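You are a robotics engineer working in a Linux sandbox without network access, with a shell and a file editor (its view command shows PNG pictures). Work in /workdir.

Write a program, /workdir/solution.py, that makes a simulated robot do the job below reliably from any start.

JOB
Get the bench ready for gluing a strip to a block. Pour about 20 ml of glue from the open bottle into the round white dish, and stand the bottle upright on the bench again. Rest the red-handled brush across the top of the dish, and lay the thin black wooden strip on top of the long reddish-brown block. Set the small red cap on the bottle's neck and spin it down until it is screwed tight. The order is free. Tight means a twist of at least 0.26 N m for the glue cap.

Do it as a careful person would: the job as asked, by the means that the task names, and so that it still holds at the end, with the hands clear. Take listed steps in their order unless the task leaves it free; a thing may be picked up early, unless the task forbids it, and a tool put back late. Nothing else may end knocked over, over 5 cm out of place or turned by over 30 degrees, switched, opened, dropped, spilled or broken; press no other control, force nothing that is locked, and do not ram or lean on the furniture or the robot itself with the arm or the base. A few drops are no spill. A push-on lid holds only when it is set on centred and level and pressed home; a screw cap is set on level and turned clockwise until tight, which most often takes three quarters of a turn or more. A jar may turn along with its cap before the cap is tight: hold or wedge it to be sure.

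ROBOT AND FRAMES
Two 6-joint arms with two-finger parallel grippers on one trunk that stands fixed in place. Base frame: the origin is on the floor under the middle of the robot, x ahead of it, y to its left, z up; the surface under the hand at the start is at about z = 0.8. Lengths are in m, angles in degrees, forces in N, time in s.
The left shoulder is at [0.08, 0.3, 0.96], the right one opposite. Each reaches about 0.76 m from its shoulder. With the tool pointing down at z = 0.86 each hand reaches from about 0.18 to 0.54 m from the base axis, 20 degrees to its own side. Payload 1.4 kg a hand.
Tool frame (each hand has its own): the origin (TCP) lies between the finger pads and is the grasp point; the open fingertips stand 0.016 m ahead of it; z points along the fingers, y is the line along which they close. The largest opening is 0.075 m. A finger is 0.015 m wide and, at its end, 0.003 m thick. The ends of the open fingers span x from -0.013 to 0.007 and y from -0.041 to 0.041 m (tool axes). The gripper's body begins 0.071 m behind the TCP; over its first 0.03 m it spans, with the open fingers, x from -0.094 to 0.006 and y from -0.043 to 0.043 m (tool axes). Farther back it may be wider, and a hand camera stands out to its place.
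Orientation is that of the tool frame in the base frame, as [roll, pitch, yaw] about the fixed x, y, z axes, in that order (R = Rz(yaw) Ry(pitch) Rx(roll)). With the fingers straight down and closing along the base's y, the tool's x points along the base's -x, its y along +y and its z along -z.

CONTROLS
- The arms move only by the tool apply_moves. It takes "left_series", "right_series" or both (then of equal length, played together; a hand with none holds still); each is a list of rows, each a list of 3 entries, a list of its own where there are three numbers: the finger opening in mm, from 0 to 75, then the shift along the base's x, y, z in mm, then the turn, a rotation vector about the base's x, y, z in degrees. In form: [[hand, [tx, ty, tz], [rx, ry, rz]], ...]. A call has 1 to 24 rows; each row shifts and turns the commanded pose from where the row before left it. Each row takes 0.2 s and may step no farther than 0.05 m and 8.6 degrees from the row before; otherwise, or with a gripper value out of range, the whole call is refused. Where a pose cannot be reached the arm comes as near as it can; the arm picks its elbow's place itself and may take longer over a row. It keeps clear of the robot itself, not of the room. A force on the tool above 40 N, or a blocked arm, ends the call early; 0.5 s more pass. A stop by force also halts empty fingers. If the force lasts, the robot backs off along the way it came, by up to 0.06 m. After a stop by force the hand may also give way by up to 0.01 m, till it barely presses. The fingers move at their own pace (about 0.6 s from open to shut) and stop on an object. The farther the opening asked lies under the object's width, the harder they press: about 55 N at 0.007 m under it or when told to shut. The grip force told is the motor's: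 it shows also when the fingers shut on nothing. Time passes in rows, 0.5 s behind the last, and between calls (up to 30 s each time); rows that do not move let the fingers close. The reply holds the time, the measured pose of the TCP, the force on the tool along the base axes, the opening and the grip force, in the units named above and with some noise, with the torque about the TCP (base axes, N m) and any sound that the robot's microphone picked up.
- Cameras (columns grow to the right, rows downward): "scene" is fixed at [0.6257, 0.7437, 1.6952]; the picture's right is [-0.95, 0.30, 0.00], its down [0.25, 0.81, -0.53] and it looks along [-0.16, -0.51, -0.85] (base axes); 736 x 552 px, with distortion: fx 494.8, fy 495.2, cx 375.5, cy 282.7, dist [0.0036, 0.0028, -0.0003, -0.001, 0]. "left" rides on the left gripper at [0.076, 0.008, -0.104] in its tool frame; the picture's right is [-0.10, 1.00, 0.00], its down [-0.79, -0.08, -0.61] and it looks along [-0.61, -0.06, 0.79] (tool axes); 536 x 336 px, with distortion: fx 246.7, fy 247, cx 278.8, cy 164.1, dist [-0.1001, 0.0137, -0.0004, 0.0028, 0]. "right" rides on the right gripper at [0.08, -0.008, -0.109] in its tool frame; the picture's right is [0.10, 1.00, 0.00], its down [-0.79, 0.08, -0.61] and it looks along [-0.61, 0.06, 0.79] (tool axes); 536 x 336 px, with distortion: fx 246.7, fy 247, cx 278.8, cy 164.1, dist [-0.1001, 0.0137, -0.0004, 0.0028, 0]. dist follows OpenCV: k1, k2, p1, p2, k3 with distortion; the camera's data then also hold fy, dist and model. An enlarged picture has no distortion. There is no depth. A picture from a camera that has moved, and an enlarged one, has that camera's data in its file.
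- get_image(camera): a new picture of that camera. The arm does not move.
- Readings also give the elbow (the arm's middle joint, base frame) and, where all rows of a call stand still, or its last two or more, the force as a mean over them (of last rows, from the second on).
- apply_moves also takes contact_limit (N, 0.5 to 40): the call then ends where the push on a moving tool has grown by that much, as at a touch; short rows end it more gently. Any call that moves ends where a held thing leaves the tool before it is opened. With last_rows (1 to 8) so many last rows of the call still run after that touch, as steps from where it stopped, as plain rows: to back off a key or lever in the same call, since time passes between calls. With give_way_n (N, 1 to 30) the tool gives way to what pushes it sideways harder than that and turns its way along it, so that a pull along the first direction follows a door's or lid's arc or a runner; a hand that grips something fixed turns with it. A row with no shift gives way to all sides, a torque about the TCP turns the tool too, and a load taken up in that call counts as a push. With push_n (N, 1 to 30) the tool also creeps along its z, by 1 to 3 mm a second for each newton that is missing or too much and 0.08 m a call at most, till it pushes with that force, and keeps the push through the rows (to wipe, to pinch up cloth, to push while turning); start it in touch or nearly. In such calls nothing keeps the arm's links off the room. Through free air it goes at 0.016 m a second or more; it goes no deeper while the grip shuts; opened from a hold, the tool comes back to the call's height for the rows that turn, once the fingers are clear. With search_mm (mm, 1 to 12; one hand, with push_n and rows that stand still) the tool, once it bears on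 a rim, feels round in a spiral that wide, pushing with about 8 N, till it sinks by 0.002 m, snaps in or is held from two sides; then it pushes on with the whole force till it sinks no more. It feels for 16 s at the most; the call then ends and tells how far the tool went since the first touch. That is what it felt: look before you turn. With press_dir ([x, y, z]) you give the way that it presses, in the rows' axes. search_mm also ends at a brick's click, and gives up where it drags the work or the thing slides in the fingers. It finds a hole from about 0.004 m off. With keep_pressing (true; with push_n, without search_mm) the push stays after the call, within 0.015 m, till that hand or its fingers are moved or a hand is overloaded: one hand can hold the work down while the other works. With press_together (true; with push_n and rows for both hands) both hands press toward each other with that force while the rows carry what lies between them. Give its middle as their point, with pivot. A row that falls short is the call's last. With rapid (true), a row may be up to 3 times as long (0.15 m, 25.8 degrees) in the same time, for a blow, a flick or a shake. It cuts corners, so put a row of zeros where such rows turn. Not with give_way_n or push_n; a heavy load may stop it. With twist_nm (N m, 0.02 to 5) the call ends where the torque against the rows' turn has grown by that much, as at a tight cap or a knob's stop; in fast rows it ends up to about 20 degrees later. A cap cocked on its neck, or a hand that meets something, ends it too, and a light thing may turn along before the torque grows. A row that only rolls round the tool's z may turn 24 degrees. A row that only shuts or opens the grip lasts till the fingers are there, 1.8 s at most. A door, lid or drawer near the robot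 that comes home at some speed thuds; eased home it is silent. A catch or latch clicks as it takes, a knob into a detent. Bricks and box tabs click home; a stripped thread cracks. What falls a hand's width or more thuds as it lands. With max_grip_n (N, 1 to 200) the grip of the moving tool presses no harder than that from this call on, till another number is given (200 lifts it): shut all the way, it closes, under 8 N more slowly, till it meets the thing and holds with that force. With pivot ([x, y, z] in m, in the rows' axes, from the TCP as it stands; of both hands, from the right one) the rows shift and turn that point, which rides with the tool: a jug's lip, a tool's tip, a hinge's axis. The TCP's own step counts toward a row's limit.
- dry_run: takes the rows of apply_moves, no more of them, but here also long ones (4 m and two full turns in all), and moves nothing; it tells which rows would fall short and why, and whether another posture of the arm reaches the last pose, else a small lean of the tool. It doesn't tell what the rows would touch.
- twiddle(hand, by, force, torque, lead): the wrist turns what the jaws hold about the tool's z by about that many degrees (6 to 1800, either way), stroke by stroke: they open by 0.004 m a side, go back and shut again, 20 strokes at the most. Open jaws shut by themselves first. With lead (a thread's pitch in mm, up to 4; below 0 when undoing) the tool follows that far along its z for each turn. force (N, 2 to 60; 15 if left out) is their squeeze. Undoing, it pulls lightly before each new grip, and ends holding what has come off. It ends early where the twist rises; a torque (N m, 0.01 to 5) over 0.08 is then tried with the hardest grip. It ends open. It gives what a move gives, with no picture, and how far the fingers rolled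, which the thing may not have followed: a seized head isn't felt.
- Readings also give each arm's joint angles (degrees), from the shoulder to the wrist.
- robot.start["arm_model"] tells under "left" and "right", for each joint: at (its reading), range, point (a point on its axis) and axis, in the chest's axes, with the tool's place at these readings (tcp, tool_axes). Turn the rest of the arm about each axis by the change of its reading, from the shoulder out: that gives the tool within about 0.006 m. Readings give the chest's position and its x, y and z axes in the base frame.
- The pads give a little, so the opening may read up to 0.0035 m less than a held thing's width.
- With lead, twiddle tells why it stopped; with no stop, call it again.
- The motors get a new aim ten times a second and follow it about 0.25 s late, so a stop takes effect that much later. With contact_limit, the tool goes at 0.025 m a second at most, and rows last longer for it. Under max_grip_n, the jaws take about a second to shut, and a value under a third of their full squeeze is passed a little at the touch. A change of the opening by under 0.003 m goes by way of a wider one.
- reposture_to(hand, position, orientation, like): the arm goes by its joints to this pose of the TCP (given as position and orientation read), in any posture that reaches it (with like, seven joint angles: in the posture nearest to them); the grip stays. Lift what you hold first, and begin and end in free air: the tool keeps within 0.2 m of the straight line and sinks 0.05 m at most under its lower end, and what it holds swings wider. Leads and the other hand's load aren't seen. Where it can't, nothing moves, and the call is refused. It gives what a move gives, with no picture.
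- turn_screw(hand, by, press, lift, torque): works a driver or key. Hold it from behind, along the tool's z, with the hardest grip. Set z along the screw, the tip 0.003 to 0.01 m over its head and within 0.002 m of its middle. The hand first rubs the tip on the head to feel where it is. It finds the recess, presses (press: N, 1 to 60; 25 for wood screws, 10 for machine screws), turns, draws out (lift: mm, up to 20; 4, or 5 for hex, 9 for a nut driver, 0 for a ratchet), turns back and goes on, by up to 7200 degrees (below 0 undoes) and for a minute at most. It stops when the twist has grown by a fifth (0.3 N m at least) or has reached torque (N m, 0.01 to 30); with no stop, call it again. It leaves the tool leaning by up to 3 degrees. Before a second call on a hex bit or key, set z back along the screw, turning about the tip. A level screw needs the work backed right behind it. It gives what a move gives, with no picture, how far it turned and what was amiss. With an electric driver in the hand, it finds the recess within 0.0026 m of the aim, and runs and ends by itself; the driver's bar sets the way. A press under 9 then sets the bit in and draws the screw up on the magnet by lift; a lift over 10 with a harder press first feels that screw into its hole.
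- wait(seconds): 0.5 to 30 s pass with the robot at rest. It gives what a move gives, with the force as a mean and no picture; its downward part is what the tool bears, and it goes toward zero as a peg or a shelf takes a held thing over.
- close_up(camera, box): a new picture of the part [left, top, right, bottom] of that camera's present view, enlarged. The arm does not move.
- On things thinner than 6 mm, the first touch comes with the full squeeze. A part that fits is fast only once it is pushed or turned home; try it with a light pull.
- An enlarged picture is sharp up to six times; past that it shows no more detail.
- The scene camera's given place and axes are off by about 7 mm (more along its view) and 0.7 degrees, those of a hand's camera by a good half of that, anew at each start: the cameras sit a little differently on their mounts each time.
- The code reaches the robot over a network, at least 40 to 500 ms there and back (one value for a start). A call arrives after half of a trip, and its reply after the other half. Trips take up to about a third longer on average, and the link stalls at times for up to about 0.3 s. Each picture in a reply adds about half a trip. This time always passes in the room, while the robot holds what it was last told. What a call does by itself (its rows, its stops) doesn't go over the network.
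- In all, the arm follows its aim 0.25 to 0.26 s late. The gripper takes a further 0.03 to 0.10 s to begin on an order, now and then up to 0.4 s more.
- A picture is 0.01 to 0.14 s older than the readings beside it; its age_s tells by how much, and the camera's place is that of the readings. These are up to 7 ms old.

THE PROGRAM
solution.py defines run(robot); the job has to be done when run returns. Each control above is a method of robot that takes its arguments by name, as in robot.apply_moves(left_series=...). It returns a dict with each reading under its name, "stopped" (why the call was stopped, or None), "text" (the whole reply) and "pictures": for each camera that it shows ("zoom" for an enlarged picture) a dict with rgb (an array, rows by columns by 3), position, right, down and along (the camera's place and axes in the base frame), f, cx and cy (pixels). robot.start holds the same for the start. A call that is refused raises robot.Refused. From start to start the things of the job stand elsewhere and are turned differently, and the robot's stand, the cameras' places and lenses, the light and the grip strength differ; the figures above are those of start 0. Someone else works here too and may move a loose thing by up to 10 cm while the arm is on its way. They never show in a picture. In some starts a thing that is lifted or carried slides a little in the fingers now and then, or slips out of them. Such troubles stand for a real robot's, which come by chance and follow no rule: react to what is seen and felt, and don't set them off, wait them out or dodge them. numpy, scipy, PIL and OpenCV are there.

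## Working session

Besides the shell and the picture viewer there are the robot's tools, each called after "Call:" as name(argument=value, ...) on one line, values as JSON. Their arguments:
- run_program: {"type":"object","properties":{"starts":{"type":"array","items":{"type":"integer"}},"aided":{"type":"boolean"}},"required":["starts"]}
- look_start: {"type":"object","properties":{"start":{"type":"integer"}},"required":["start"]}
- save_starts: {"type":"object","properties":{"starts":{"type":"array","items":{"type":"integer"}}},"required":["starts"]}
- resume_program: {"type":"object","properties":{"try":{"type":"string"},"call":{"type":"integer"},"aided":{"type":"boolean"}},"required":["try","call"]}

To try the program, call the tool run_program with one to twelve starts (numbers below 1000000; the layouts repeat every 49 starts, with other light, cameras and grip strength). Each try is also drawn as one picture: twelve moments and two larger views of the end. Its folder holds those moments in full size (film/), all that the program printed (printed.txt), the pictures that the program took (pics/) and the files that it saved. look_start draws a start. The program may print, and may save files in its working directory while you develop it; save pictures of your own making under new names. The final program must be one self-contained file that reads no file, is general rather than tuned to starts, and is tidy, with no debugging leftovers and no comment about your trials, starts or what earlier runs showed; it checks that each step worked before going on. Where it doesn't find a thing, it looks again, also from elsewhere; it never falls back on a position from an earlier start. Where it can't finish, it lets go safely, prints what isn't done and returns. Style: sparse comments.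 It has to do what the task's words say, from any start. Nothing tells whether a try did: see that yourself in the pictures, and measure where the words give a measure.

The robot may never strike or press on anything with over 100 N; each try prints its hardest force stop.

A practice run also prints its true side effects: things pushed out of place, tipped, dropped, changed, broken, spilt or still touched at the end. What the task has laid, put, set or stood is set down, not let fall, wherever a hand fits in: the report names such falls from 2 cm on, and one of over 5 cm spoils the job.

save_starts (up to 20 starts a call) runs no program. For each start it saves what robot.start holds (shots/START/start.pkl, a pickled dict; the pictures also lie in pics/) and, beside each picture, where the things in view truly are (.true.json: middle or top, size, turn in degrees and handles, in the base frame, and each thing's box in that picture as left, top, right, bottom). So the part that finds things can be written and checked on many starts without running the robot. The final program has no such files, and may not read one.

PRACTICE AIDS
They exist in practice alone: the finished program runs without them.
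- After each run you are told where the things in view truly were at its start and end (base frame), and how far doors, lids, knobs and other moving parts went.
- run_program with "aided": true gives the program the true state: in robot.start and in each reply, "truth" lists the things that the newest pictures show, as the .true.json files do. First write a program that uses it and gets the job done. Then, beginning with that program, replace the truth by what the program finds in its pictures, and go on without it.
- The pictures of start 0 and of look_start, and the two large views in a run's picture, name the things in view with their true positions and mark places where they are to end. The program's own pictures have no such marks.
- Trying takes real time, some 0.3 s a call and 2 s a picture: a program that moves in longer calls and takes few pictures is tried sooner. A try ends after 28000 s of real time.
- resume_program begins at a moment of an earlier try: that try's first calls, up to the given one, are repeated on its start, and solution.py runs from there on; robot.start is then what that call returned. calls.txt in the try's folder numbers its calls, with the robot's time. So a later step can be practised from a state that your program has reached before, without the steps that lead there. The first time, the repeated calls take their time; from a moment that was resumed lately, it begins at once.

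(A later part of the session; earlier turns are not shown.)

```bash
cd /workdir; sed -n 763,1050p solution.py
```

```text
ASTRAY = (0.04, 10 * DEG)
PARK = np.array([15, -45, 118, 55, 0, 0]) * DEG
SURVEY = np.array([[6, 11, 105, 30, 20, -92], [2, 23, 77, 74, -2, -61], [-17, 19, 84, 60, -26, -17],
                   [-10, 25, 74, 61, 14, 29], [-18, 25, 75, 73, -14, 60]]) * DEG


def mirrored(hand, q):
    return q * np.array([SIDE[hand], 1, 1, 1, SIDE[hand], SIDE[hand]])


def joint_path(a, b):
    return np.linspace(a, b, int(abs(b - a).max() / (1.5 * DEG)) + 2)


def pace(hand, path, speed):
    """Postures one row apart, in runs short enough for one call that each ease in and out."""
    T = fk(hand, path)
    distance, angle = gap(T[:-1], T[1:])
    cost = np.max([distance / 0.034, angle / (6 * DEG), abs(np.diff(path, axis=0)).max(1) / (7 * DEG)], 0)
    at = np.r_[0, np.cumsum(cost / speed + 1e-9)]
    calls = int(at[-1] / 20) + 1
    count = int(np.ceil(at[-1] / calls + 0.7))
    share = np.cumsum([min(k + 1, count - k, 2) for k in range(count)], dtype=float)
    return [np.array([np.interp((k + share / share[-1]) * at[-1] / calls, at, joint) for joint in path.T]).T
            for k in range(calls)]


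class Arm:
    """One arm: its readings, what has been learnt about their errors, and what it holds."""

    def __init__(self, hand, start):
        self.hand = hand
        self.offset, self.base, self.drift = np.zeros(6), np.zeros(3), np.eye(4)
        self.sag = np.zeros(6)
        self.aim = read_pose(start, hand)
        self.mount = inv(self.aim) @ camera_pose(start["pictures"][hand])
        self.opening = 0.075
        self.held = self.hold = self.first_hold = self.hold_bias = None
        self.update(start)

    def update(self, reply):
        self.reading, self.joints = read_joints(reply, self.hand), list(reply[self.hand + "_joint angles"])
        self.width = reply[self.hand + "_gripper_width"]
        self.moment = np.array(reply[self.hand + "_moment"])
        self.follow()

    def follow(self):
        if self.held:
            self.held.T = self.T @ self.hold

    @property
    def q(self):
        return self.reading + self.offset

    @property
    def T(self):
        return self.tool(self.q)

    def tool(self, q):
        return shifted(fk(self.hand, q), self.base) @ self.drift

    def drift_to(self, T):
        """The drift with which the present readings would mean this pose."""
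        return inv(shifted(fk(self.hand, self.q), self.base)) @ T

    def posture(self, T):
        return ik(self.hand, shifted(T @ inv(self.drift), -self.base))

    def slack(self, q):
        """How far postures stay from the joints' ends, in truth and as the motors count."""
        return np.minimum(q - LOW - np.maximum(self.offset, 0), HIGH - q + np.minimum(self.offset, 0)).min(-1)

    def parked(self, q):
        return abs(q - mirrored(self.hand, PARK)).max() < 8 * DEG

    def line(self, A, B):
        distance, angle = gap(A, B)
        return self.posture(blend(A, B, np.linspace(0, 1, int(max(distance / 0.008, angle / (2 * DEG))) + 2)))

    def levelled(self, q):
        """The nearest posture with the wrist in the same place in which the load leans by less than 50 degrees."""
        T = self.tool(q)
        wrist = carry(T, -TOOL)[0]
        R = spin(box(*[np.arange(-900, 901, 100)] * 2, [0])) @ T[:3, :3]
        near = self.posture(pose(R, wrist + R @ TOOL))
        good = (lean(R @ self.hold[:3, :3]) < 50 * DEG) & (self.slack(near) > 2 * DEG)
        return near[np.argmin(np.linalg.norm(near - q, axis=1) + 9 * ~good)]

    def friction(self, q):
        reach = np.linalg.norm((links(self.hand, q)[3] - arm_base(self.hand))[:2])
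        return np.array([0.15, np.interp(reach, [0.36, 0.52], [0.45, 0.8]), 0.33, 0.2, 0.26, 0.16]) * DEG

    def row(self, T):
        shift, twist = T[:3, 3] - self.aim[:3, 3], rotvec(T[:3, :3] @ self.aim[:3, :3].T)
        share = 1 / max(1, np.linalg.norm(shift) / 0.049, np.linalg.norm(twist) / (8.5 * DEG))
        self.aim = pose(spin(twist * share) @ self.aim[:3, :3], self.aim[:3, 3] + shift * share)
        return [self.opening * 1000, (shift * share * 1000).tolist(), (twist * share / DEG).tolist()]

    def rows(self, postures):
        """Rows through the postures; each joint is led a little to overcome its friction."""
        last, way, rows = self.q, np.zeros(6), []
        for q in postures:
            way, last = np.clip(way + (q - last) / (0.12 * DEG), -1, 1), q
            command = q - self.offset + self.sag + self.friction(q) * way
            command[3:] = np.clip(command[3:], LOW[3:] + DEG, HIGH[3:] - DEG)
            rows.append(self.row(fk(self.hand, command)))
        return rows

    def learn(self, wanted):
        short = wanted - self.q
        self.sag = np.clip(self.sag + short - 0.5 * np.clip(short, -0.4 * DEG, 0.4 * DEG), -5 * DEG, 5 * DEG)

    def lose_aim(self):
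        """After a stop, the robot aims at where the hand is."""
        self.aim = fk(self.hand, self.reading)

    def still(self, count):
        return [[self.opening * 1000, [0, 0, 0], [0, 0, 0]] for _ in range(count)]

    def spheres(self, q=None, opening=None):
        q = self.q if q is None else q
        hand = gripper_spheres(max(self.width, self.opening) if opening is None else opening, self.mount[:3, 3])
        centres, radii = link_spheres(self.hand, q)
        return np.concatenate([carry(self.tool(q), hand[:, :3]), centres + self.base], -2), np.r_[hand[:, 3], radii]


class Rig:
    """Both arms in the room: free space, routes and moves."""

    def __init__(self, robot):
        self.robot = robot
        self.arms = {hand: Arm(hand, robot.start) for hand in SIDE}
        self.things = make_things()
        self.low = self.high = None
        self.random = np.random.default_rng(0)

    def other(self, arm):
        return self.arms["left" if arm.hand == "right" else "right"]

    def call(self, name, **arguments):
        reply = getattr(self.robot, name)(**arguments)
        for arm in self.arms.values():
            arm.update(reply)
        return reply

    def move(self, series, **options):
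        """Send rows; returns why they ended early, if they did."""
        reply = self.call("apply_moves", **series, **options)
        return reply["stopped"] or ("the arm fell short" if "out of reach" in reply["text"] else None)

    def play(self, paths, speed=1.0, rest=0, touching=False):
        """Follow one path of postures for each arm."""
        runs = {arm: pace(arm.hand, path, speed) for arm, path in paths.items()}
        for k in range(max(map(len, runs.values()))):
            rows = {arm: arm.rows(run[k]) for arm, run in runs.items() if k < len(run)}
            count = min(max(map(len, rows.values())) + rest * all(k + 1 >= len(run) for run in runs.values()), 24)
            series = {arm.hand + "_series": own + arm.still(count - len(own)) for arm, own in rows.items()}
            stopped = self.move(series)
            if not touching and any(np.greater(gap(arm.T, arm.tool(runs[arm][k][-1])), ASTRAY).any() for arm in rows):
                stopped = stopped or "the arm did not get there"
            for arm in rows:
                if stopped:
                    arm.lose_aim()
                elif not touching:
                    arm.learn(runs[arm][k][-1])
            if stopped:
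                self.call("wait", seconds=0.7)
                raise Trouble(f"a move was stopped: {stopped}")

    def slide(self, arm, T, speed=0.6, rest=0, touching=False):
        path = arm.line(arm.T, T)
        if arm.slack(path).min() < min(arm.slack(arm.q), 0) - 2 * DEG:
            raise Trouble("a straight move leaves the arm's reach")
        self.play({arm: path}, speed, rest, touching)

    def settle(self, arm, T, within=0.0015, tries=5):
        for _ in range(tries):
            distance, angle = gap(arm.T, T)
            if distance < within and angle < within * 10:
                break
            self.slide(arm, T, 0.5, rest=1)

    def fingers(self, arm, opening, **options):
        arm.opening = opening
        if self.move({arm.hand + "_series": arm.still(2)}, **options):
            arm.lose_aim()

    def clearance(self, arm, q, opening=None, load=None, ignore=(), partner=True):
        """Room above the bench and room to everything else, for each posture.

        Fingertips and load are meant to come near the bench and count as 5 mm higher.
        """
        centres, radii = arm.spheres(q, opening)
        allowance = 0.005 * (np.arange(len(radii)) < 24)
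        thing, hold = load or (arm.held, arm.hold)
        if thing:
            skin = thing.skin[::len(thing.skin) // 60 + 1]
            centres = np.concatenate([centres, carry(arm.tool(q) @ hold, skin)], 1)
            radii, allowance = np.r_[radii, np.zeros(len(skin))], np.r_[allowance, np.full(len(skin), 0.005)]
        x, y, z = np.moveaxis(centres, -1, 0)
        walls = np.minimum(self.high[0] - x, np.maximum(y - self.low[1] + 0.04, z - 1.08) - 0.01)
        body = np.minimum(np.maximum(np.maximum(x - 0.16, abs(y) - 0.42), z - 0.9), np.hypot(x + 0.06, y) - 0.06)
        room = np.minimum(walls, np.where(radii > 0.044, 1, body)) - radii
        sizes = np.broadcast_to(radii, room.shape)
        low = np.nonzero(z - radii < BENCH + 0.17)
        points = centres[low]
        for other in self.things.values():
            if other.T is not None and other is not thing and other not in ignore:
                near = (abs(points - other.place) < other.size.max() + 0.06).all(1)
                where = low[0][near], low[1][near]
                room[where] = np.minimum(room[where], other.distance(points[near]) - sizes[where])
        if partner is not False:
            beside = self.other(arm)
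            partner = partner if np.ndim(partner) else beside.q
            theirs, their_radii = beside.spheres(partner)
            near = np.nonzero(((centres > theirs.min(0) - 0.13) & (centres < theirs.max(0) + 0.13)).all(-1))
            if len(near[0]):
                apart = (cdist(centres[near], theirs) - their_radii).min(1) - 0.02 * beside.parked(partner)
                room[near] = np.minimum(room[near], apart - sizes[near] - 0.004)
        return (z - radii + allowance).min(1) - BENCH, np.minimum(room.min(1), 0.05)

    def passable(self, arm, path, margin):
        if arm.slack(path).min() < min(1.5 * DEG, arm.slack(path[0]), arm.slack(path[-1])) - 0.5 * DEG:
            return False
        T = arm.tool(path)
        if arm.held and arm.held.name == "bottle":
            tilt = lean(T @ arm.hold)
            if tilt.max() > max(tilt[0], tilt[-1], 56 * DEG) + 2 * DEG:
                return False
        distance, angle = gap(T[:-1], T[1:])
        run = np.r_[0, np.cumsum(distance + 0.05 * angle)]
        for room, need in zip(self.clearance(arm, path), (0.02, margin)):
            near_ends = np.minimum(room[0] + 0.15 * run, room[-1] + 0.15 * (run[-1] - run))
            if (room < np.minimum(need, near_ends) - 0.002).any():
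                return False
        return True

    def routes(self, arm, goal):
        """Paths to a posture, the short and low ones first."""
        start = arm.q
        A, B = arm.tool(start), arm.tool(goal)
        yield joint_path(start, goal)
        yield arm.line(A, B)
        for height, back in [(0.85, 0), (0.875, 0), (0.91, 0), (0.91, 0.05), (0.96, 0), (0.96, 0.06), (1.02, 0.04)]:
            ends = []
            for T in (A, B):
                inward = unit((arm_base(arm.hand) - T[:3, 3]) * [1, 1, 0])
                ends.append(arm.line(T, shifted(T, UP * max(height - T[2, 3], 0) + back * inward)))
            yield np.vstack([ends[0], joint_path(ends[0][-1], ends[1][-1]), ends[1][::-1]])
            yield np.vstack([ends[0], arm.line(arm.tool(ends[0][-1]), arm.tool(ends[1][-1])), ends[1][::-1]])
            if arm.held and arm.held.name == "bottle":
                stops = [ends[0][-1], *map(arm.levelled, np.linspace(ends[0][-1], ends[1][-1], 5)[1:-1]), ends[1][-1]]
                yield np.vstack([ends[0], *map(joint_path, stops, stops[1:]), ends[1][::-1]])
        for k in range(200):
            vias = []
            for T in (A, B):
                R = rz(self.random.normal(0, 0.3)) @ T[:3, :3]
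                vias.append(arm.posture(pose(R, T[:3, 3] + self.random.normal([-0.03, 0, 0.06], 0.03 + k / 4000))))
            if self.random.random() < 0.3:
                vias.insert(1, mirrored(arm.hand, SURVEY[2] + self.random.normal(0, 0.25, 6)))
            if arm.slack(np.array(vias)).min() > 2 * DEG:
                stops = [start] + vias + [goal]
                yield np.vstack(list(map(joint_path, stops, stops[1:])))

    def travel(self, arm, goal, speed=1.0, rest=1):
        """Go to a pose or a posture by a free route."""
        goal = arm.posture(goal) if goal.shape == (4, 4) else goal
        for margin in (0.022, 0.008):
            for path in self.routes(arm, goal):
                if self.passable(arm, path, margin):
                    return self.play({arm: path}, speed if margin > 0.01 else min(speed, 0.5), rest)
        raise Trouble(f"no free route for the {arm.hand} arm")

    def park(self, arm):
        if not arm.parked(arm.q):
            self.travel(arm, mirrored(arm.hand, PARK), rest=0)
            arm.drift = np.eye(4)

    def anchor(self, arm):
        """Name a pose outright, so that the relative rows count from a known aim again."""
        T = fk(arm.hand, arm.reading)
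        self.call("reposture_to", hand=arm.hand, position=T[:3, 3].tolist(), like=arm.joints,
                  orientation=Rotation.from_matrix(T[:3, :3]).as_euler("xyz", degrees=True).tolist())
        arm.aim, arm.sag = T, np.zeros(6)


# ---------------------------------------------------------------- seeing
```

```bash
cd /workdir/dev; cat x23.py; echo ------; cat x24.py; echo -----; cat x26.py; echo ----; cat tools.py; echo ---; cat xc.py; echo; cat x18.py
```

```text
def run(robot):
    job=resume_job(robot,'/workdir/runs/071_start213/state_135_set_cap.pkl'); rig,eyes,H=job.rig,job.eyes,job.hands; d=job.dish; tap=rig.robot
    rig.call('wait',seconds=.5)
    for a in rig.arms.values(): a.lose_aim()
    for a in rig.arms.values(): rig.park(a)
    HANDLING['dish']=(0.069,0.075,25,(55,))
    G=np.array([pose(pointing(0,t*DEG),[0,0,.024]) for t in (40,48,55,62)])
    tools=d.T@turns(d,5)[:,None]@G
    costs=np.array([H.risk(a,tools,d) for a in H.arms])
    costs=costs+[1.5,.7,.2,0]
    a,k,t=np.unravel_index(np.argmin(costs),costs.shape); arm=H.arms[a]; print(arm.hand,costs.min(),t)
    print(H.grasp(arm,d,turns(d,5)[k]@G[t]),arm.width)
    rig.slide(arm,H.clear_of(arm,arm.T,UP,.08),.3,rest=1)
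    az,tilt,roll=mesh(np.arange(0,360,10)*DEG,[100*DEG,112*DEG,125*DEG],np.arange(0,360,10)*DEG)
    best=None
    for p in box([400,500,600],[-300,-150,0,150,300],[900,960]):
        q=arm.posture(pose(rz(az)@ry(tilt)@rz(roll),np.array(p))@inv(arm.hold)); q=q[arm.slack(q)>5*DEG]
        if not len(q): continue
        f,r=rig.clearance(arm,q); q=q[(f>.03)&(r>.02)]
        if len(q):
            c=abs(q-arm.q).max(1)*.3-lean(arm.tool(q)@arm.hold)*3+np.linalg.norm(p-d.place)
            if best is None or c.min()<best[0]: best=c.min(),q[np.argmin(c)]
    rig.travel(arm,best[1],.5,rest=2)
    for _ in range(3):
        rig.call('wait',seconds=20); v=eyes.look(arm); print(tap.truth['dish'])
    eyes.around(d)
------
def run(robot):
    tap=Tap(robot); r=robot.start
    print({k:v for k,v in r.items() if k in('right_position','right_orientation','right_gripper_width')})
    r=tap.get_image(camera='right'); print(tap.truth.get('strip'))
    for w in (38,32,28,24,20,16):
        r=tap.apply_moves(right_series=[[w,[0,0,0],[0,0,0]]]*2,max_grip_n=30); r=tap.get_image(camera='right'); print(w,r['right_gripper_width'],r['right_position'],[t for t in r['truth'] if 'strip' in t['name']])
-----
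def pour_spies():
    def pl(s,r,paths,*a,**k):
        for arm,path in paths.items():
            if arm.hand=='right':
                say(s,'    moved',arm.hand,'belief-goal',((arm.T-arm.tool(path[-1]))[:3,3]*1000).round(1),'belief-read',((arm.T-fk(arm.hand,arm.reading))[:3,3]*1000).round(1),'drift',(arm.drift[:3,3]*1000).round(1),'sag',(arm.sag/DEG).round(1),'q',(arm.q/DEG).round())
    spy(Rig,'play',pl)
def run(robot):
    pour_spies(); only('pour')
    job=resume_job(robot,'/workdir/runs/080_start24504/state_41_pour.pkl'); rig=job.rig; rig.robot.count=59
    for a in rig.arms.values(): a.update(robot.start)
    R=rig.arms['right']; R.sag=np.array([.1,-.7,.5,-1,-.2,.1])*DEG; R.opening=0; R.aim=fk('right',R.reading+2*R.sag); R.held=job.bottle; job.bottle.T=rig.robot.pose('bottle'); R.hold=inv(R.T)@job.bottle.T
    rig.call('wait',seconds=.7); job.clear_hands(); watchdog(260,3)
    guarded(job,job.work)
----

import pickle, time, os, faulthandler
HANG=[]
def rearm():
    if not HANG: HANG.append(open('hang.txt','w'))
    faulthandler.dump_traceback_later(240,file=HANG[0])
np.set_printoptions(precision=2,suppress=True,linewidth=200)
NM={'glue bottle':'bottle','glue dish':'dish','glue brush':'brush','ebony strip':'strip','mahogany block':'block','glue cap':'cap','felt buffing block':'felt'}
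class Tap:
    def __init__(s,robot,count=0):
        s.r=robot; s.start=robot.start; s.Refused=robot.Refused; s.count=count; s.truth={}; s.log=[]; s.t=0; s.wall={}; s.note(robot.start)
    def note(s,r):
        s.t=r.get('time_s',s.t)
        for t in r.get('truth',[]) or []:
            s.truth[NM.get(t['name'],t['name'])]=t
    def __getattr__(s,name):
        def f(**k):
            w=time.time(); t=s.t; rearm(); r=getattr(s.r,name)(**k); rearm(); s.count+=1; s.note(r); s.last=r; a=s.wall.setdefault(name,[0,0,0]); a[0]+=1; a[1]+=time.time()-w; a[2]+=s.t-t
            s.log.append((name,k,{a:b for a,b in r.items() if a!='pictures'}))
            if 'out of reach' in r.get('text',''): print('SHORT',s.count,extra(r))
            if r.get('stopped'): print('STOP',s.count,r['stopped'][11:65])
            return r
        return f
    def pose(s,n):
        t=s.truth[n]; return standing(t['centre'][0],t['centre'][1],t['yaw']*DEG,t['foot_top_z'][0])
def use_truth(rig,names=None):
    for n,th in rig.things.items():
        if n in rig.robot.truth and (names is None or n in names): th.T=rig.robot.pose(n)
    b=rig.robot.truth.get('cork-faced assembly bench')
    if b: rig.low=np.array(b['top'][:2])-[.29,.62]; rig.high=np.array(b['top'][:2])+[.29,.62]
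def save_state(rig,eyes,name,job=None,quiet=False):
    d=dict(count=rig.robot.count,truth=rig.robot.truth,low=rig.low,high=rig.high,
      arms={h:{k:(v.name if isinstance(v,Thing) else v) for k,v in vars(a).items()} for h,a in rig.arms.items()},
      things={n:{k:(v.name if isinstance(v,Thing) else v) for k,v in vars(t).items() if k not in('parts','probes','seed','fence','skin','ring','size')} for n,t in rig.things.items()},
      grain=eyes.map.grain.astype(np.float16),known=eyes.map.known,scene_error=eyes.scene_error,oT=eyes.overview.T,start=rig.robot.start,axes=eyes.axes,job={k:v for k,v in vars(job).items() if isinstance(v,(int,float,bool,str,set,list,np.ndarray,np.bool_))} if job else {})
    pickle.dump(d,open(f'state_{name}.pkl','wb')); quiet or print('state',name,'call',rig.robot.count,'t',rig.robot.t)
def load_state(robot,path):
    d=pickle.load(open(path,'rb')); tap=Tap(robot,d['count']); tap.truth={**d['truth'],**tap.truth}; tap.start=d['start']
    rig=Rig(tap); eyes=Eyes(rig); rig.low,rig.high=(d['low'],d['high']) if 'low' in d else (np.array([d['wall']-.58,d['edge']]),np.array([d['wall'],d['edge']+1.24]))
    for n,t in d['things'].items(): vars(rig.things[n]).update(t); rig.things[n].support=rig.things.get(t.get('support'))
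    for h,a in d['arms'].items():
        vars(rig.arms[h]).update({k:v for k,v in a.items() if k!='joints'}); rig.arms[h].held=rig.things[a['held']] if a['held'] else None
    eyes.map.grain=d['grain'].astype(np.float32); eyes.map.known=d['known']; eyes.scene_error=d['scene_error']; eyes.overview.T=d['oT']; eyes.calibrated=True; eyes.axes=d.get('axes',{}); rig.saved=d.get('job',{})
    return rig,eyes
def keep(name,**k):
    pickle.dump({a:(dict(rgb=v.rgb,f=v.f,c=v.c,dist=v.dist,T=v.T,cork=v.cork,hidden=np.packbits(v.hidden)) if isinstance(v,View) else v) for a,v in k.items()},open(name+'.pkl','wb'))
def pour_poses(lip,psi,sigma,theta):
    R=rz(psi)@ry(theta); return pose(R@rz(sigma),lip-(R@np.array([.011,0,.114])))
def ring(T,r,z): return carry(T,lathe((r,z[0]),(r,z[1])))
def extra(r): return [l for l in r['text'].split('\n') if not l.startswith(('left_','right_','chest','time_s','left joints','right joints'))]
def err(rig,th,T=None):
    T=th.T if T is None else T; t=rig.robot.truth.get(th.name)
    if t is None or T is None: return '?'
    d=(carry(T,th.size*UP/2)[0]-t['centre'])*1000; a='' if th.round else f" {((heading(T)-t['yaw']*DEG+th.symmetry/2)%th.symmetry-th.symmetry/2)/DEG:.0f}d"
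    return f"{d.round(1)}{a} lean {lean(T)/DEG:.0f}/{t.get('tilt')}"
def spy(cls,name,after):
    f=getattr(cls,name)
    def g(s,*a,**k):
        r=f(s,*a,**k); after(s,r,*a,**k); return r
    setattr(cls,name,g)
def say(rig,*a):
    print(f'[{rig.robot.count} {rig.robot.t:.0f}s]',*a,file=open('log.txt','a'))
    if a[0] in ('TROUBLE','DONE'): print(f'[{rig.robot.count}]',*a)
def spies():
    def conf(s,r,th,views):
        if r and (r[1]<.5 or r[2]<.4 or r[3]>(.45 if th.name in('bottle','felt') else .1) or gap(r[0],th.T)[0]>.006):
            say(s.rig,'  confirm',th.name,f'{r[1]:.2f} {r[2]:.2f} bare {r[3]:.2f}',err(s.rig,th,r[0]),'was',err(s.rig,th))
            if r[1]+r[2]<.7 or r[3]>(.5 if th.name in('bottle','felt') else .15): keep(f'c{s.rig.robot.count}_{th.name}',v=s.screened(views[0],th),T=th.T,fit=r[0],truth=s.rig.robot.truth.get(th.name))
    spy(Eyes,'confirm',conf)
    spy(Eyes,'look',lambda s,r,arm: s.calibrated and not r.located and say(s.rig,'  not located'))
    spy(Eyes,'seek',lambda s,r,th,*a,**k: s.rig.robot.t>34 and say(s.rig,'  seek',th.name,r,err(s.rig,th)))
    def hold(s,r,arm,view,guess):
        d=inv(guess)@r[0]; say(s.rig,'  hold',arm.held.name,f'{r[1]:.2f}','change',(d[:3,3]*1000).round(1),(rotvec(d[:3,:3])/DEG).round(),'belief',err(s.rig,arm.held,arm.T@arm.hold),'w',arm.width); keep(f'h{s.rig.robot.count}_{arm.held.name}',v=view,T=arm.T@guess,fit=arm.T@r[0],tool=arm.T)
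    spy(Eyes,'in_hand',hold)
    spy(Hands,'rake',lambda s,r,th: say(s.rig,'pulled',th.name,th.place,err(s.rig,th)))
    spy(Hands,'grasp',lambda s,r,arm,th,g: say(s.rig,'grasp',arm.hand,th.name,f'tilt {np.arccos(np.clip(-g[2,2],-1,1))/DEG*-np.sign(g[2,0]):.0f} x {g[0,3]*1000:.0f}',r,err(s.rig,th),'w',arm.width,'drift',(arm.drift[:3,3]*1000).round(1)))
    spy(Hands,'lower',lambda s,r,arm,T: say(s.rig,'lowered',((arm.T-T)[:3,3]*1000).round(1),arm.held and err(s.rig,arm.held)))
    spy(Hands,'release',lambda s,r,arm,*a: say(s.rig,'released',arm.hand))
    hunt=Eyes.hunt
    def h(s,th):
        if not th.known: hunt(s,th); say(s.rig,'hunted',th.name,err(s.rig,th))
    Eyes.hunt=h
def dev_attempt(rig,f):
    try: f(); say(rig,'DONE',f.__name__); return True
    except Trouble as e: say(rig,'TROUBLE',f.__name__,e)

def wrap(angle): return (angle + np.pi) % (2 * np.pi) - np.pi
---
def capsetup(robot,path):
    global rig,eyes,tap,job,H,L,R,b,c,at,rep,pic
    spies(); rig,eyes=load_state(robot,path); tap=rig.robot; job=Job(rig,eyes); H=job.hands
    L,R=rig.arms['left'],rig.arms['right']; b,c=job.bottle,job.cap
    def at(a,h): return b.T@pose(rz(a),h*UP)@inv(L.hold)
    def rep(tag,look=True):
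        r=tap.last
        if look: eyes.look(L)
        tb,tc=tap.truth['bottle'],tap.truth['cap']; T=L.T@L.hold
        print(tag,tap.count,((T[:3,3]-b.place)*1000).round(1),round(heading(T)/DEG),'F',r.get('left_mean force',r['left_ft_force']),'M',r['left_moment'],'w',L.width,'cap',tc['centre'],tc['yaw'],tc['tilt'],'b',tb['centre'],tb['yaw'],tb['tilt'],extra(r)[:3] if r.get('stopped') or 'ound' in r['text'] else '')
    def pic(n):
        v=eyes.look(L); keep(n,v=v,z=eyes.zoom(L,v,np.vstack([ring(b.T,30,(70,114)),ring(c.T,16,(0,24))])),b=b.T,c=c.T)
def jac(hand,q):
    T=fk(hand,q); D=fk(hand,q+1e-5*np.eye(6))
    return np.c_[D[:,:3,3]-T[:3,3],rotvec(D[:,:3,:3]@T[:3,:3].T)]/1e-5
def more_spies():
    def glue(s,r,dish,view):
        b=s.rig.things['bottle']; say(s.rig,'  glue',f'{r:.1f} tilt {lean(b.T)/DEG:.1f}',err(s.rig,b)); keep('glue',z=view,d=dish.T,b=b.T)
    spy(Eyes,'glue_in',glue)
    spy(Eyes,'steer_by',lambda s,r,arm,th,w: say(s.rig,'  steer',r,(arm.drift[:3,3]*1000).round(1),'cap',[s.rig.robot.truth.get('cap',{}).get(k) for k in('yaw','tilt','foot_top_z')],'bottle yaw',s.rig.robot.truth.get('bottle',{}).get('yaw')))
    for name in ('lay_strip','pour','set_cap','tighten','rest_brush'):
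        def wrapit(name,f):
            def g(s):
                save_state(s.rig,s.eyes,f'{s.rig.robot.count}_{name}',s,quiet=True); say(s.rig,'BEGIN',name)
                try: f(s)
                except Trouble as e: say(s.rig,'FAILED',name,e); raise
                say(s.rig,'END',name)
            g.__name__=name; return g
        setattr(Job,name,wrapit(name,getattr(Job,name)))
    play=Rig.play
    def p(s,paths,speed=1.,rest=0,touching=False):
        play(s,paths,speed,rest,touching)
        if touching and speed==.4 and rest==2:
            t=list(paths)[0]; say(s,'  twist',round((t.moment[2]-s.other(t).moment[2])/2,2),t.moment[2],'w',t.width)
    Rig.play=p
def verdict(job,lacks):
    say(job.rig,'LACKS',lacks); print('lacks',lacks,'poured',round(job.poured,1),'cpu',round(time.process_time()),'wall',round(sum(v[1] for v in job.rig.robot.wall.values())))
def resume_job(robot,path):
    spies(); more_spies(); rig,eyes=load_state(robot,path); job=Job(rig,eyes); vars(job).update(rig.saved); return job
class Abort(BaseException): pass
def watchdog(limit=1100,fails=4):
    note=Tap.note
    def n(s,r):
        note(s,r); b=s.truth.get('bottle')
        if s.t>limit: raise Abort('too long')
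        if b and b.get('tilt',0)>60 and b['centre'][2]<.835: raise Abort('bottle down')
    Tap.note=n
    clear=Job.clear_hands; count=[0]
    def c(s):
        count[0]+=1
        if count[0]>fails+1: raise Abort('too many failures')
        return clear(s)
    Job.clear_hands=c
def cap_spies():
    slide=Rig.slide
    def sl(s,arm,T,speed=.6,rest=0,touching=False):
        was=arm.T; cap=arm.held and arm.held.name=='cap' and touching and speed==.12 and T[2,3]>.87
        if cap:
            b,c=s.things['bottle'],s.things['cap']; tb,tc=s.robot.truth['bottle'],s.robot.truth['cap']
            A=np.array([unit(arm.T[:3,0]*[1,1,0]),unit(arm.T[:3,1]*[1,1,0])])
            if c.place[2]>.9135: say(s,'  peck true',(A@(np.array(tc['centre'])-tb['centre'])*1000).round(1),'belief',(A@(carry(c.T,c.size*UP/2)[0]-b.place)*1000).round(1),'z',round(tc['foot_top_z'][0]*1000-914),round(c.place[2]*1000-914,1),'tilt',tc['tilt'],tb['tilt'])
        slide(s,arm,T,speed,rest,touching)
        if cap: say(s,'    step',round(c.place[2]*1000-914,1),'lag',round((arm.T-T)[2,3]*1000,1),'btilt',s.robot.truth['bottle']['tilt'],s.robot.truth['cap']['tilt'])
    Rig.slide=sl
def guarded(job,f):
    try: verdict(job,f())
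    except (Abort,Trouble) as e: print('ABORT',e); say(job.rig,'ABORT',e)
def only(*names):
    und=Job.undone
    Job.undone=lambda s:[(l,f) for l,f in und(s) if f.__name__ in names]
def start(robot,limit=1100,fails=4):
    spies(); more_spies(); cap_spies(); watchdog(limit,fails); tap=Tap(robot); rig=Rig(tap); eyes=Eyes(rig); job=Job(rig,eyes)
    eyes.survey(); say(rig,'survey',' | '.join(n+' '+err(rig,t) for n,t in rig.things.items())); return job

def run(robot):
    job=start(robot); guarded(job,job.work)
```

```bash
cd /workdir; sed -n 1050,1380p solution.py
```

```text
FINGER_ENDS = np.array([TIP * [1, side, 1] + [0, side * 0.0375, 0] for side in (-1, 1)])


class Eyes:
    """The cameras: their calibration, and keeping track of where the things are."""

    def __init__(self, rig):
        self.rig, self.map = rig, BenchMap()
        picture = rig.robot.start["pictures"]["scene"]
        self.overview = View(picture, camera_pose(picture))
        self.scene_error, self.calibrated = np.eye(4), False
        self.axes = {}

    def mask(self, view, own=None, alone=False):
        """Hide what the arms cover."""
        hidden = np.zeros(view.shape, np.uint8)
        pad = 0.004 if self.calibrated else 0.03
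        for arm in [own] if alone else self.rig.arms.values():
            parts = gripper_parts(arm.width)
            if arm is own:
                tool = view.T @ inv(arm.mount)
                hidden |= grow(fill(view.shape, [view.project(carry(tool, part)) for part in parts]),
                               1.5 * view.f[0] / 250)
                continue
            parts = [part for part in (carry(arm.T, part) for part in parts) if view.depth(part).min() > 0.02]
            hidden |= grow(fill(view.shape, [view.project(part) for part in parts]),
                           min(pad * view.scale(arm.T[:3, 3]), 0.03 * view.f[0]))
            for centre, radius in zip(*arm.spheres()):
                uv = view.project(centre)
                if radius and view.depth(centre) > 0.05 and abs(uv).max() < 3000:
                    cv2.circle(hidden, tuple(int(x) for x in uv), int((radius + pad) * view.scale(centre)), 1, -1)
        view.hidden = hidden > 0
        return view

    def scene(self, box=None):
        """A picture from the fixed camera, or an enlarged part of it."""
        if box is None:
            picture = self.rig.robot.get_image(camera="scene")["pictures"]["scene"]
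        else:
            picture = self.rig.robot.close_up(camera="scene", box=[int(x) for x in box])["pictures"]["zoom"]
        return self.mask(View(picture, self.scene_error @ camera_pose(picture), self.overview.cork))

    def look(self, arm):
        """A picture from the hand; the cork in it tells where the hand really is."""
        picture = self.rig.robot.get_image(camera=arm.hand)["pictures"][arm.hand]
        view = self.mask(View(picture, arm.T @ arm.mount), arm)
        self.axes[arm.hand] = camera_pose(picture)[:3, :3]
        if self.calibrated:
            clear = self.screened(view)
            if self.map.locate(clear, 8) or self.map.locate(clear, 24):
                drift = arm.drift_to(clear.T @ inv(arm.mount))
                distance, angle = gap(drift, np.eye(4))
                if distance < 0.012 and angle < 3 * DEG:
                    arm.drift, view.T, view.located = drift, clear.T, True
                    arm.follow()
                    self.map.add(clear, 0.3)
        return view

    def steer_by(self, arm, thing, within):
        """Correct the hand's pose by a known thing just ahead of it; False if that is not seen near its place."""
        view = self.mask(self.look(arm), arm, alone=True)
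        T, edged = thing.refine([view], lambda x: shifted(thing.T, x), [within / 4] * 3,
                                (0.6 * within, 0.004, 0.002, 0.001))
        seen = edged > 0.45 and gap(thing.T, T)[0] < within
        if seen:
            arm.drift = arm.drift_to(shifted(arm.T, thing.place - T[:3, 3]))
        return seen

    def zoom(self, arm, view, points):
        """An enlarged picture around some points from the hand that took the view."""
        picture = self.rig.robot.close_up(camera=arm.hand, box=view.frame(points))["pictures"]["zoom"]
        T = arm.T @ arm.mount @ pose(self.axes[arm.hand].T @ camera_pose(picture)[:3, :3])
        return self.mask(View(picture, T, view.cork), arm)

    def around(self, thing, reach=130):
        """An enlarged picture of a thing's surroundings from the fixed camera."""
        return self.scene(self.overview.frame(thing.place + box([-reach, reach], [-reach, reach], [0, 60])))

    def tiles(self):
        """Enlarged pictures from the fixed camera that together cover the arms' workplace."""
        x, y = mesh(np.linspace(0.25, 0.78, 24), np.linspace(-0.52, 0.6, 48))
        uv = self.overview.project(np.c_[x, y, np.full(len(x), BENCH)])
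        uv = uv[self.overview.inside(uv)]
        size = np.array(self.overview.shape[::-1])
        step = size / np.clip(1150 / self.overview.scale(np.array([0.5, 0, BENCH])), 2, 3.6)
        views = []
        while len(uv) > 15:
            corners = np.clip(uv[::3, None] - step * [[0, 0], [0, 1], [1, 0], [1, 1]], 0, size - step).reshape(-1, 2)
            covered = (abs(uv - (corners + step / 2)[:, None]) <= step / 2 + 0.1).all(-1)
            best = np.argmax(covered @ (1 + np.linalg.norm(uv - uv.mean(0), axis=1) ** 3))
            views.append(self.scene(np.r_[corners[best], corners[best] + step]))
            uv = uv[~covered[best]]
        return views

    def calibrate(self, shots):
        """Fit the fixed camera's error, the arms' errors and the hand cameras' mounts to the cork seen."""
        arms, scene, start = list(self.rig.arms.values()), self.overview.T, self.rig.robot.start
        mounts, tips = [arm.mount for arm in arms], []
        for arm in arms:
            lens = View(start["pictures"][arm.hand], arm.mount)
            found = find_fingertips([view for owner, _, view, _ in shots if owner is arm], lens.project(FINGER_ENDS))
            tips.append(None if found is None else lens.rays(found)[:, :2])
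        per_arm = np.r_[np.array([0.5, 0.35, 0.5, 2, 2, 2.5]) * DEG, 0.003, 0.003, 0.007, [0.5 * DEG] * 3, [0.002] * 3]
        spread = np.r_[0.007, 0.007, 0.014, [0.6 * DEG] * 3, per_arm, per_arm, [0.13 * DEG] * 6 * len(shots)]
        homes = [read_joints(start, arm.hand) for arm in arms]

        def errors_of(x, k):
            """Joint offsets, the shift that leaves the first reading nearly true, and the camera's mount."""
            own, hand = x[6 + 15 * k:][:15], arms[k].hand
            shift = own[12:] + (fk(hand, homes[k]) - fk(hand, homes[k] + own[:6]))[:3, 3]
            return own[:6], shift, mounts[k] @ nudge(own[6:12])

        def cameras(x):
            known = [errors_of(x, k) for k in range(2)]
            for (arm, reading, _, _), play in zip(shots, x[36:].reshape(-1, 6)):
                offset, base, mount = known[arms.index(arm)]
                yield shifted(fk(arm.hand, reading + offset + play), base) @ mount

        def misfit(x):
            errors, fixed = [np.zeros(1)], scene @ nudge(x[:6])
            for T, (_, _, _, found) in zip(cameras(x), shots):
                if found:
                    rays, points = (a[::len(a) // 25 + 1] for a in found)
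                    there = on_plane(fixed, (points - scene[:3, 3]) @ scene[:3, :3])
                    errors.append((on_plane(T, rays) - there)[:, :2].ravel() / 0.0003)
            for k, seen in enumerate(tips):
                if seen is not None:
                    local = carry(inv(errors_of(x, k)[2]), FINGER_ENDS)
                    errors.append((local[:, :2] / local[:, 2:] - seen).ravel() / 0.0015)
            return np.concatenate(errors)

        x = solve(misfit, spread)
        self.overview.T = scene @ nudge(x[:6])
        self.scene_error, self.calibrated = self.overview.T @ inv(scene), True
        for T, (_, _, view, _) in zip(cameras(x), shots):
            view.T = T
        for k, arm in enumerate(arms):
            arm.offset, arm.base, arm.mount = errors_of(x, k)

    def survey(self):
        """Map the bench, learn the errors of the cameras and the arms, and find the things."""
        rig, arms = self.rig, list(self.rig.arms.values())
        lifts = {arm: arm.line(arm.T, shifted(arm.T, 0.1 * UP)) for arm in arms}
        rig.play({arm: np.vstack([lift, joint_path(lift[-1], mirrored(arm.hand, PARK))])
                  for arm, lift in lifts.items()})
        tiles = self.tiles()
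        for view in tiles:
            self.map.add(view)
        shots = []
        for q in SURVEY:
            rig.play({arm: joint_path(arm.q, mirrored(arm.hand, q)) for arm in arms}, rest=2)
            for arm in arms:
                shots.append([arm, arm.reading, self.look(arm), None])
        for _ in range(3):
            for shot in shots:
                shot[3] = shot[3] or self.map.locate(shot[2], 60)
            located = [(view, found) for _, _, view, found in shots if found]
            if len(located) >= len(shots) - 2:
                break
            for view, _ in sorted(located, key=lambda pair: -len(pair[1][0])):
                self.map.add(view, 0.45)
        self.calibrate(shots)
        self.map = BenchMap()
        for view in tiles:
            view.T = self.scene_error @ view.T
            self.map.add(view)
        for pair in zip(shots[::2], shots[1::2]):
            for arm, reading, _, _ in pair:
                arm.reading = reading
            for arm, _, view, _ in pair:
                self.mask(view, arm)
        views = sorted((view for _, _, view, _ in shots), key=lambda view: not view.located)
        for view in views:
            if not view.located:
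                self.map.locate(view, 8)
            self.map.add(view, 0.45)
        self.outline_bench(tiles + views)
        for thing in rig.things.values():
            self.seek(thing, tiles + views)

    def outline_bench(self, views):
        """The corners of the stretch of cork that the views show."""
        x, y = np.arange(0.1, 1.05, 0.005), np.arange(-0.85, 0.95, 0.005)
        points = np.stack([*np.meshgrid(x, y, indexing="ij"), np.full((len(x), len(y)), BENCH)], -1)
        cork, seen = np.zeros(points.shape[:2]), np.zeros(points.shape[:2])
        for view in views:
            uv, away = view.project(points), unit(points - view.T[:3, 3])
            weight = view.shows(uv) * (away @ view.T[:3, 2] > 0.5) * away[..., 2] ** 2
            cork, seen = cork + weight * sample(view.colour("cork"), uv), seen + weight
        vote = np.where(seen > 0.05, np.where(cork > 0.5 * seen, 1.0, -1.0), 0)
        spans = [np.s_[40:120], np.s_[110:250]]
        for axis in (0, 1, 0, 1):
            total = np.r_[0, np.cumsum(np.moveaxis(vote, axis, 0)[:, spans[1 - axis]].sum(1) - 0.5)]
            gain = np.triu(total[None] - total[:, None])
            spans[axis] = slice(*np.unravel_index(np.argmax(gain), gain.shape))
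        self.rig.low = np.array([x[spans[0].start], y[spans[1].start]])
        self.rig.high = np.array([x[spans[0].stop - 1], y[spans[1].stop - 1]])

    def screened(self, view, thing=None):
        """The view without the things that could cover this one or be mistaken for it."""
        covers, larger = [np.zeros(view.shape, bool)], True
        for other in self.rig.things.values():
            larger &= other is not thing
            if other.known and other is not thing and (thing is None or other is not thing.support):
                if larger or other.place[2] > BENCH + 0.01:
                    covers.append(other.silhouette(view))
        return view.without(grow(np.any(covers, 0), 2))

    def ground(self, view, support=None):
        """Where the view shows what may lie around a thing: cork, its support, or the drop at the front."""
        height, width = view.shape
        v, u = mesh(np.arange(0, height, 4) + 1.5, np.arange(0, width, 4) + 1.5)
        beyond = on_plane(view.T, view.rays(np.c_[u, v]))[:, 0] < self.rig.low[0] + 0.012
        beyond = cv2.resize(0.85 * beyond.reshape(-(-height // 4), -1).astype(np.float32), (width, height))
        return np.max([view.colour("cork"), beyond] + ([view.colour(support.parts[0][0])] if support else []), 0)

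    def seek(self, thing, views, within=None):
        """Find a thing on its support or else on the bench, if need be within some way of its last place."""
        low, high = self.rig.low + (-0.004 if thing.name == "strip" else 0.015), self.rig.high - [0.025, 0]
        if within and thing.T is not None:
            low, high = np.maximum(low, thing.place[:2] - within), np.minimum(high, thing.place[:2] + within)
        support = thing.support
        if support:
            reach = support.size[0] / 2
            if self.search(thing, views, support.place[:2] - reach, support.place[:2] + reach):
                return True
        thing.support = None
        if self.search(thing, views, low, high):
            return True
        thing.support = support
        return False

    def search(self, thing, views, low, high):
        """Find a thing between two corners, checked in all the views that show that place."""
        views = [self.screened(view, thing) for view in views]
        grounds = [self.ground(view, thing.support) for view in views]
        hits = filter(None, (thing.find(view, low, high, thing.level, ground) for view, ground in zip(views, grounds)))
        tried, best = [], (0.38 if thing.name == "felt" else 0.45, None)
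        for T, merit in sorted(hits, key=lambda hit: -hit[1]):
            if len(tried) < 4 and all(gap(T, other)[0] > 0.008 for other in tried):
                tried.append(T)
                showing = [k for k, view in enumerate(views) if thing.score(view, T[None])[1][0] > 0.45]
                if len(showing) > 1:
                    T, edged = thing.fit_flat([views[k] for k in showing], T, (0.004, 0.002, 0.001))
                    fit = np.mean([thing.score(views[k], T[None], grounds[k])[0] for k in showing])
                    merit = edged * np.sqrt(fit) * len(showing) ** 0.15
                elif T[0, 3] < self.rig.low[0] + 0.012:
                    merit *= 0.6
                if merit > best[0] and (T[:2, 3] > low - 0.004).all() and (T[:2, 3] < high + 0.01).all():
                    best = merit, T
        for view in views:
            view.maps.clear()
        if best[1] is not None:
            thing.T, thing.lost = best[1], False
        return best[1] is not None

    def confirm(self, thing, views):
        """Refit a thing where it is thought to be: its pose and how outline, colours and cover agree, or None."""
        views = [self.screened(view, thing) for view in views if 0.03 < view.depth(thing.place) < view.f[0] / 400]
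        views = [view for view in views if thing.score(view, thing.T[None])[1][0] > 0.4]
        if not views:
            return None
        T, edged = thing.fit_flat(views, thing.T, spread=0.005)
        return T, edged, *np.mean([(thing.score(view, T[None])[0][0], thing.bare(view, T)) for view in views], 0)

    def review(self, views, focus=None):
        """Check the things in sight and look for those that have left their place; True if the focus is seen."""
        seen, held = False, [arm.held for arm in self.rig.arms.values()]
        for thing in self.rig.things.values():
            if thing.T is None or thing in held:
                continue
            steep = [view for view in views if thing is focus or unit(view.T[:3, 3] - thing.place)[2] > 0.4]
            found = self.confirm(thing, steep)
            if found is None:
                continue
            T, edged, fit, bare = found
            empty = bare > (0.55 if thing.name in ("felt", "bottle") else 0.2)
            covered = bare < 0.05 and not thing.support
            thing.lost = empty or edged + fit < (0.35 if covered else 0.6)
            wanted = gap(thing.T, T)[0] > 0.008 or focus and thing is focus.support
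            if thing.lost:
                self.seek(thing, views + [self.around(thing)], 0.16)
            elif edged > 0.45 and thing is focus or edged > 0.6 and wanted:
                thing.T = T
            elif thing is focus and thing.size[1] > 0.05:
                self.search(thing, views, thing.place[:2] - 0.03, thing.place[:2] + 0.03)
            seen |= thing is focus and not thing.lost
        return seen

    def vantages(self, arm, point, distances, steepness):
        """Postures whose camera faces a point, and what each costs."""
        azimuth, down, roll, distance = mesh(np.arange(0, 360, 12) * DEG, np.array(steepness) * DEG,
                                             np.arange(-120, 121, 20) * DEG, distances)
        R = pointing(azimuth, np.pi / 2 - down)
        q = arm.posture(pose(R @ rz(roll + np.pi / 2) @ rx(-10 * DEG),
                             point - distance[:, None] * R[:, :, 2]) @ inv(arm.mount))
        q = q[arm.slack(q) > 5 * DEG]
        if not len(q):
            return q, np.zeros(0)
        floor, room = self.rig.clearance(arm, q, partner=mirrored(self.rig.other(arm).hand, PARK))
        cost = ramp(arm.slack(q), 25 * DEG, 0) ** 2 + ramp(floor, 0.12, 0.02) ** 2 + ramp(room, 0.05, 0.01) ** 2
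        cost += 0.1 * abs(q - arm.q).max(1)
        free = (floor > 0.04) & (room > 0.02)
        return q[free], cost[free]

    def hunt(self, thing):
        """Look for a missing thing from the fixed camera, then from above its last place, then from everywhere."""
        rig = self.rig
        if thing.known:
            return
        for arm in rig.arms.values():
            rig.park(arm)
        views = self.tiles()
        self.review(views)
        if thing.known or self.seek(thing, views, 0.25):
            return
        stops = [(arm, mirrored(arm.hand, q)) for arm in rig.arms.values() for q in SURVEY]
        for arm in rig.arms.values() if thing.T is not None else []:
            q, cost = self.vantages(arm, thing.place, [0.3], (50, 65, 80))
            stops = [(arm, q[k]) for k in np.argsort(cost)[:1]] + stops
        for arm, q in stops:
            rig.park(rig.other(arm))
            rig.travel(arm, q, rest=2)
            views = [self.look(arm)]
            self.review(views)
            if thing.known or self.seek(thing, views + [self.scene()]):
                return
        raise Trouble(f"the {thing.name} is not to be seen")

    def glue_in(self, dish, view):
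```

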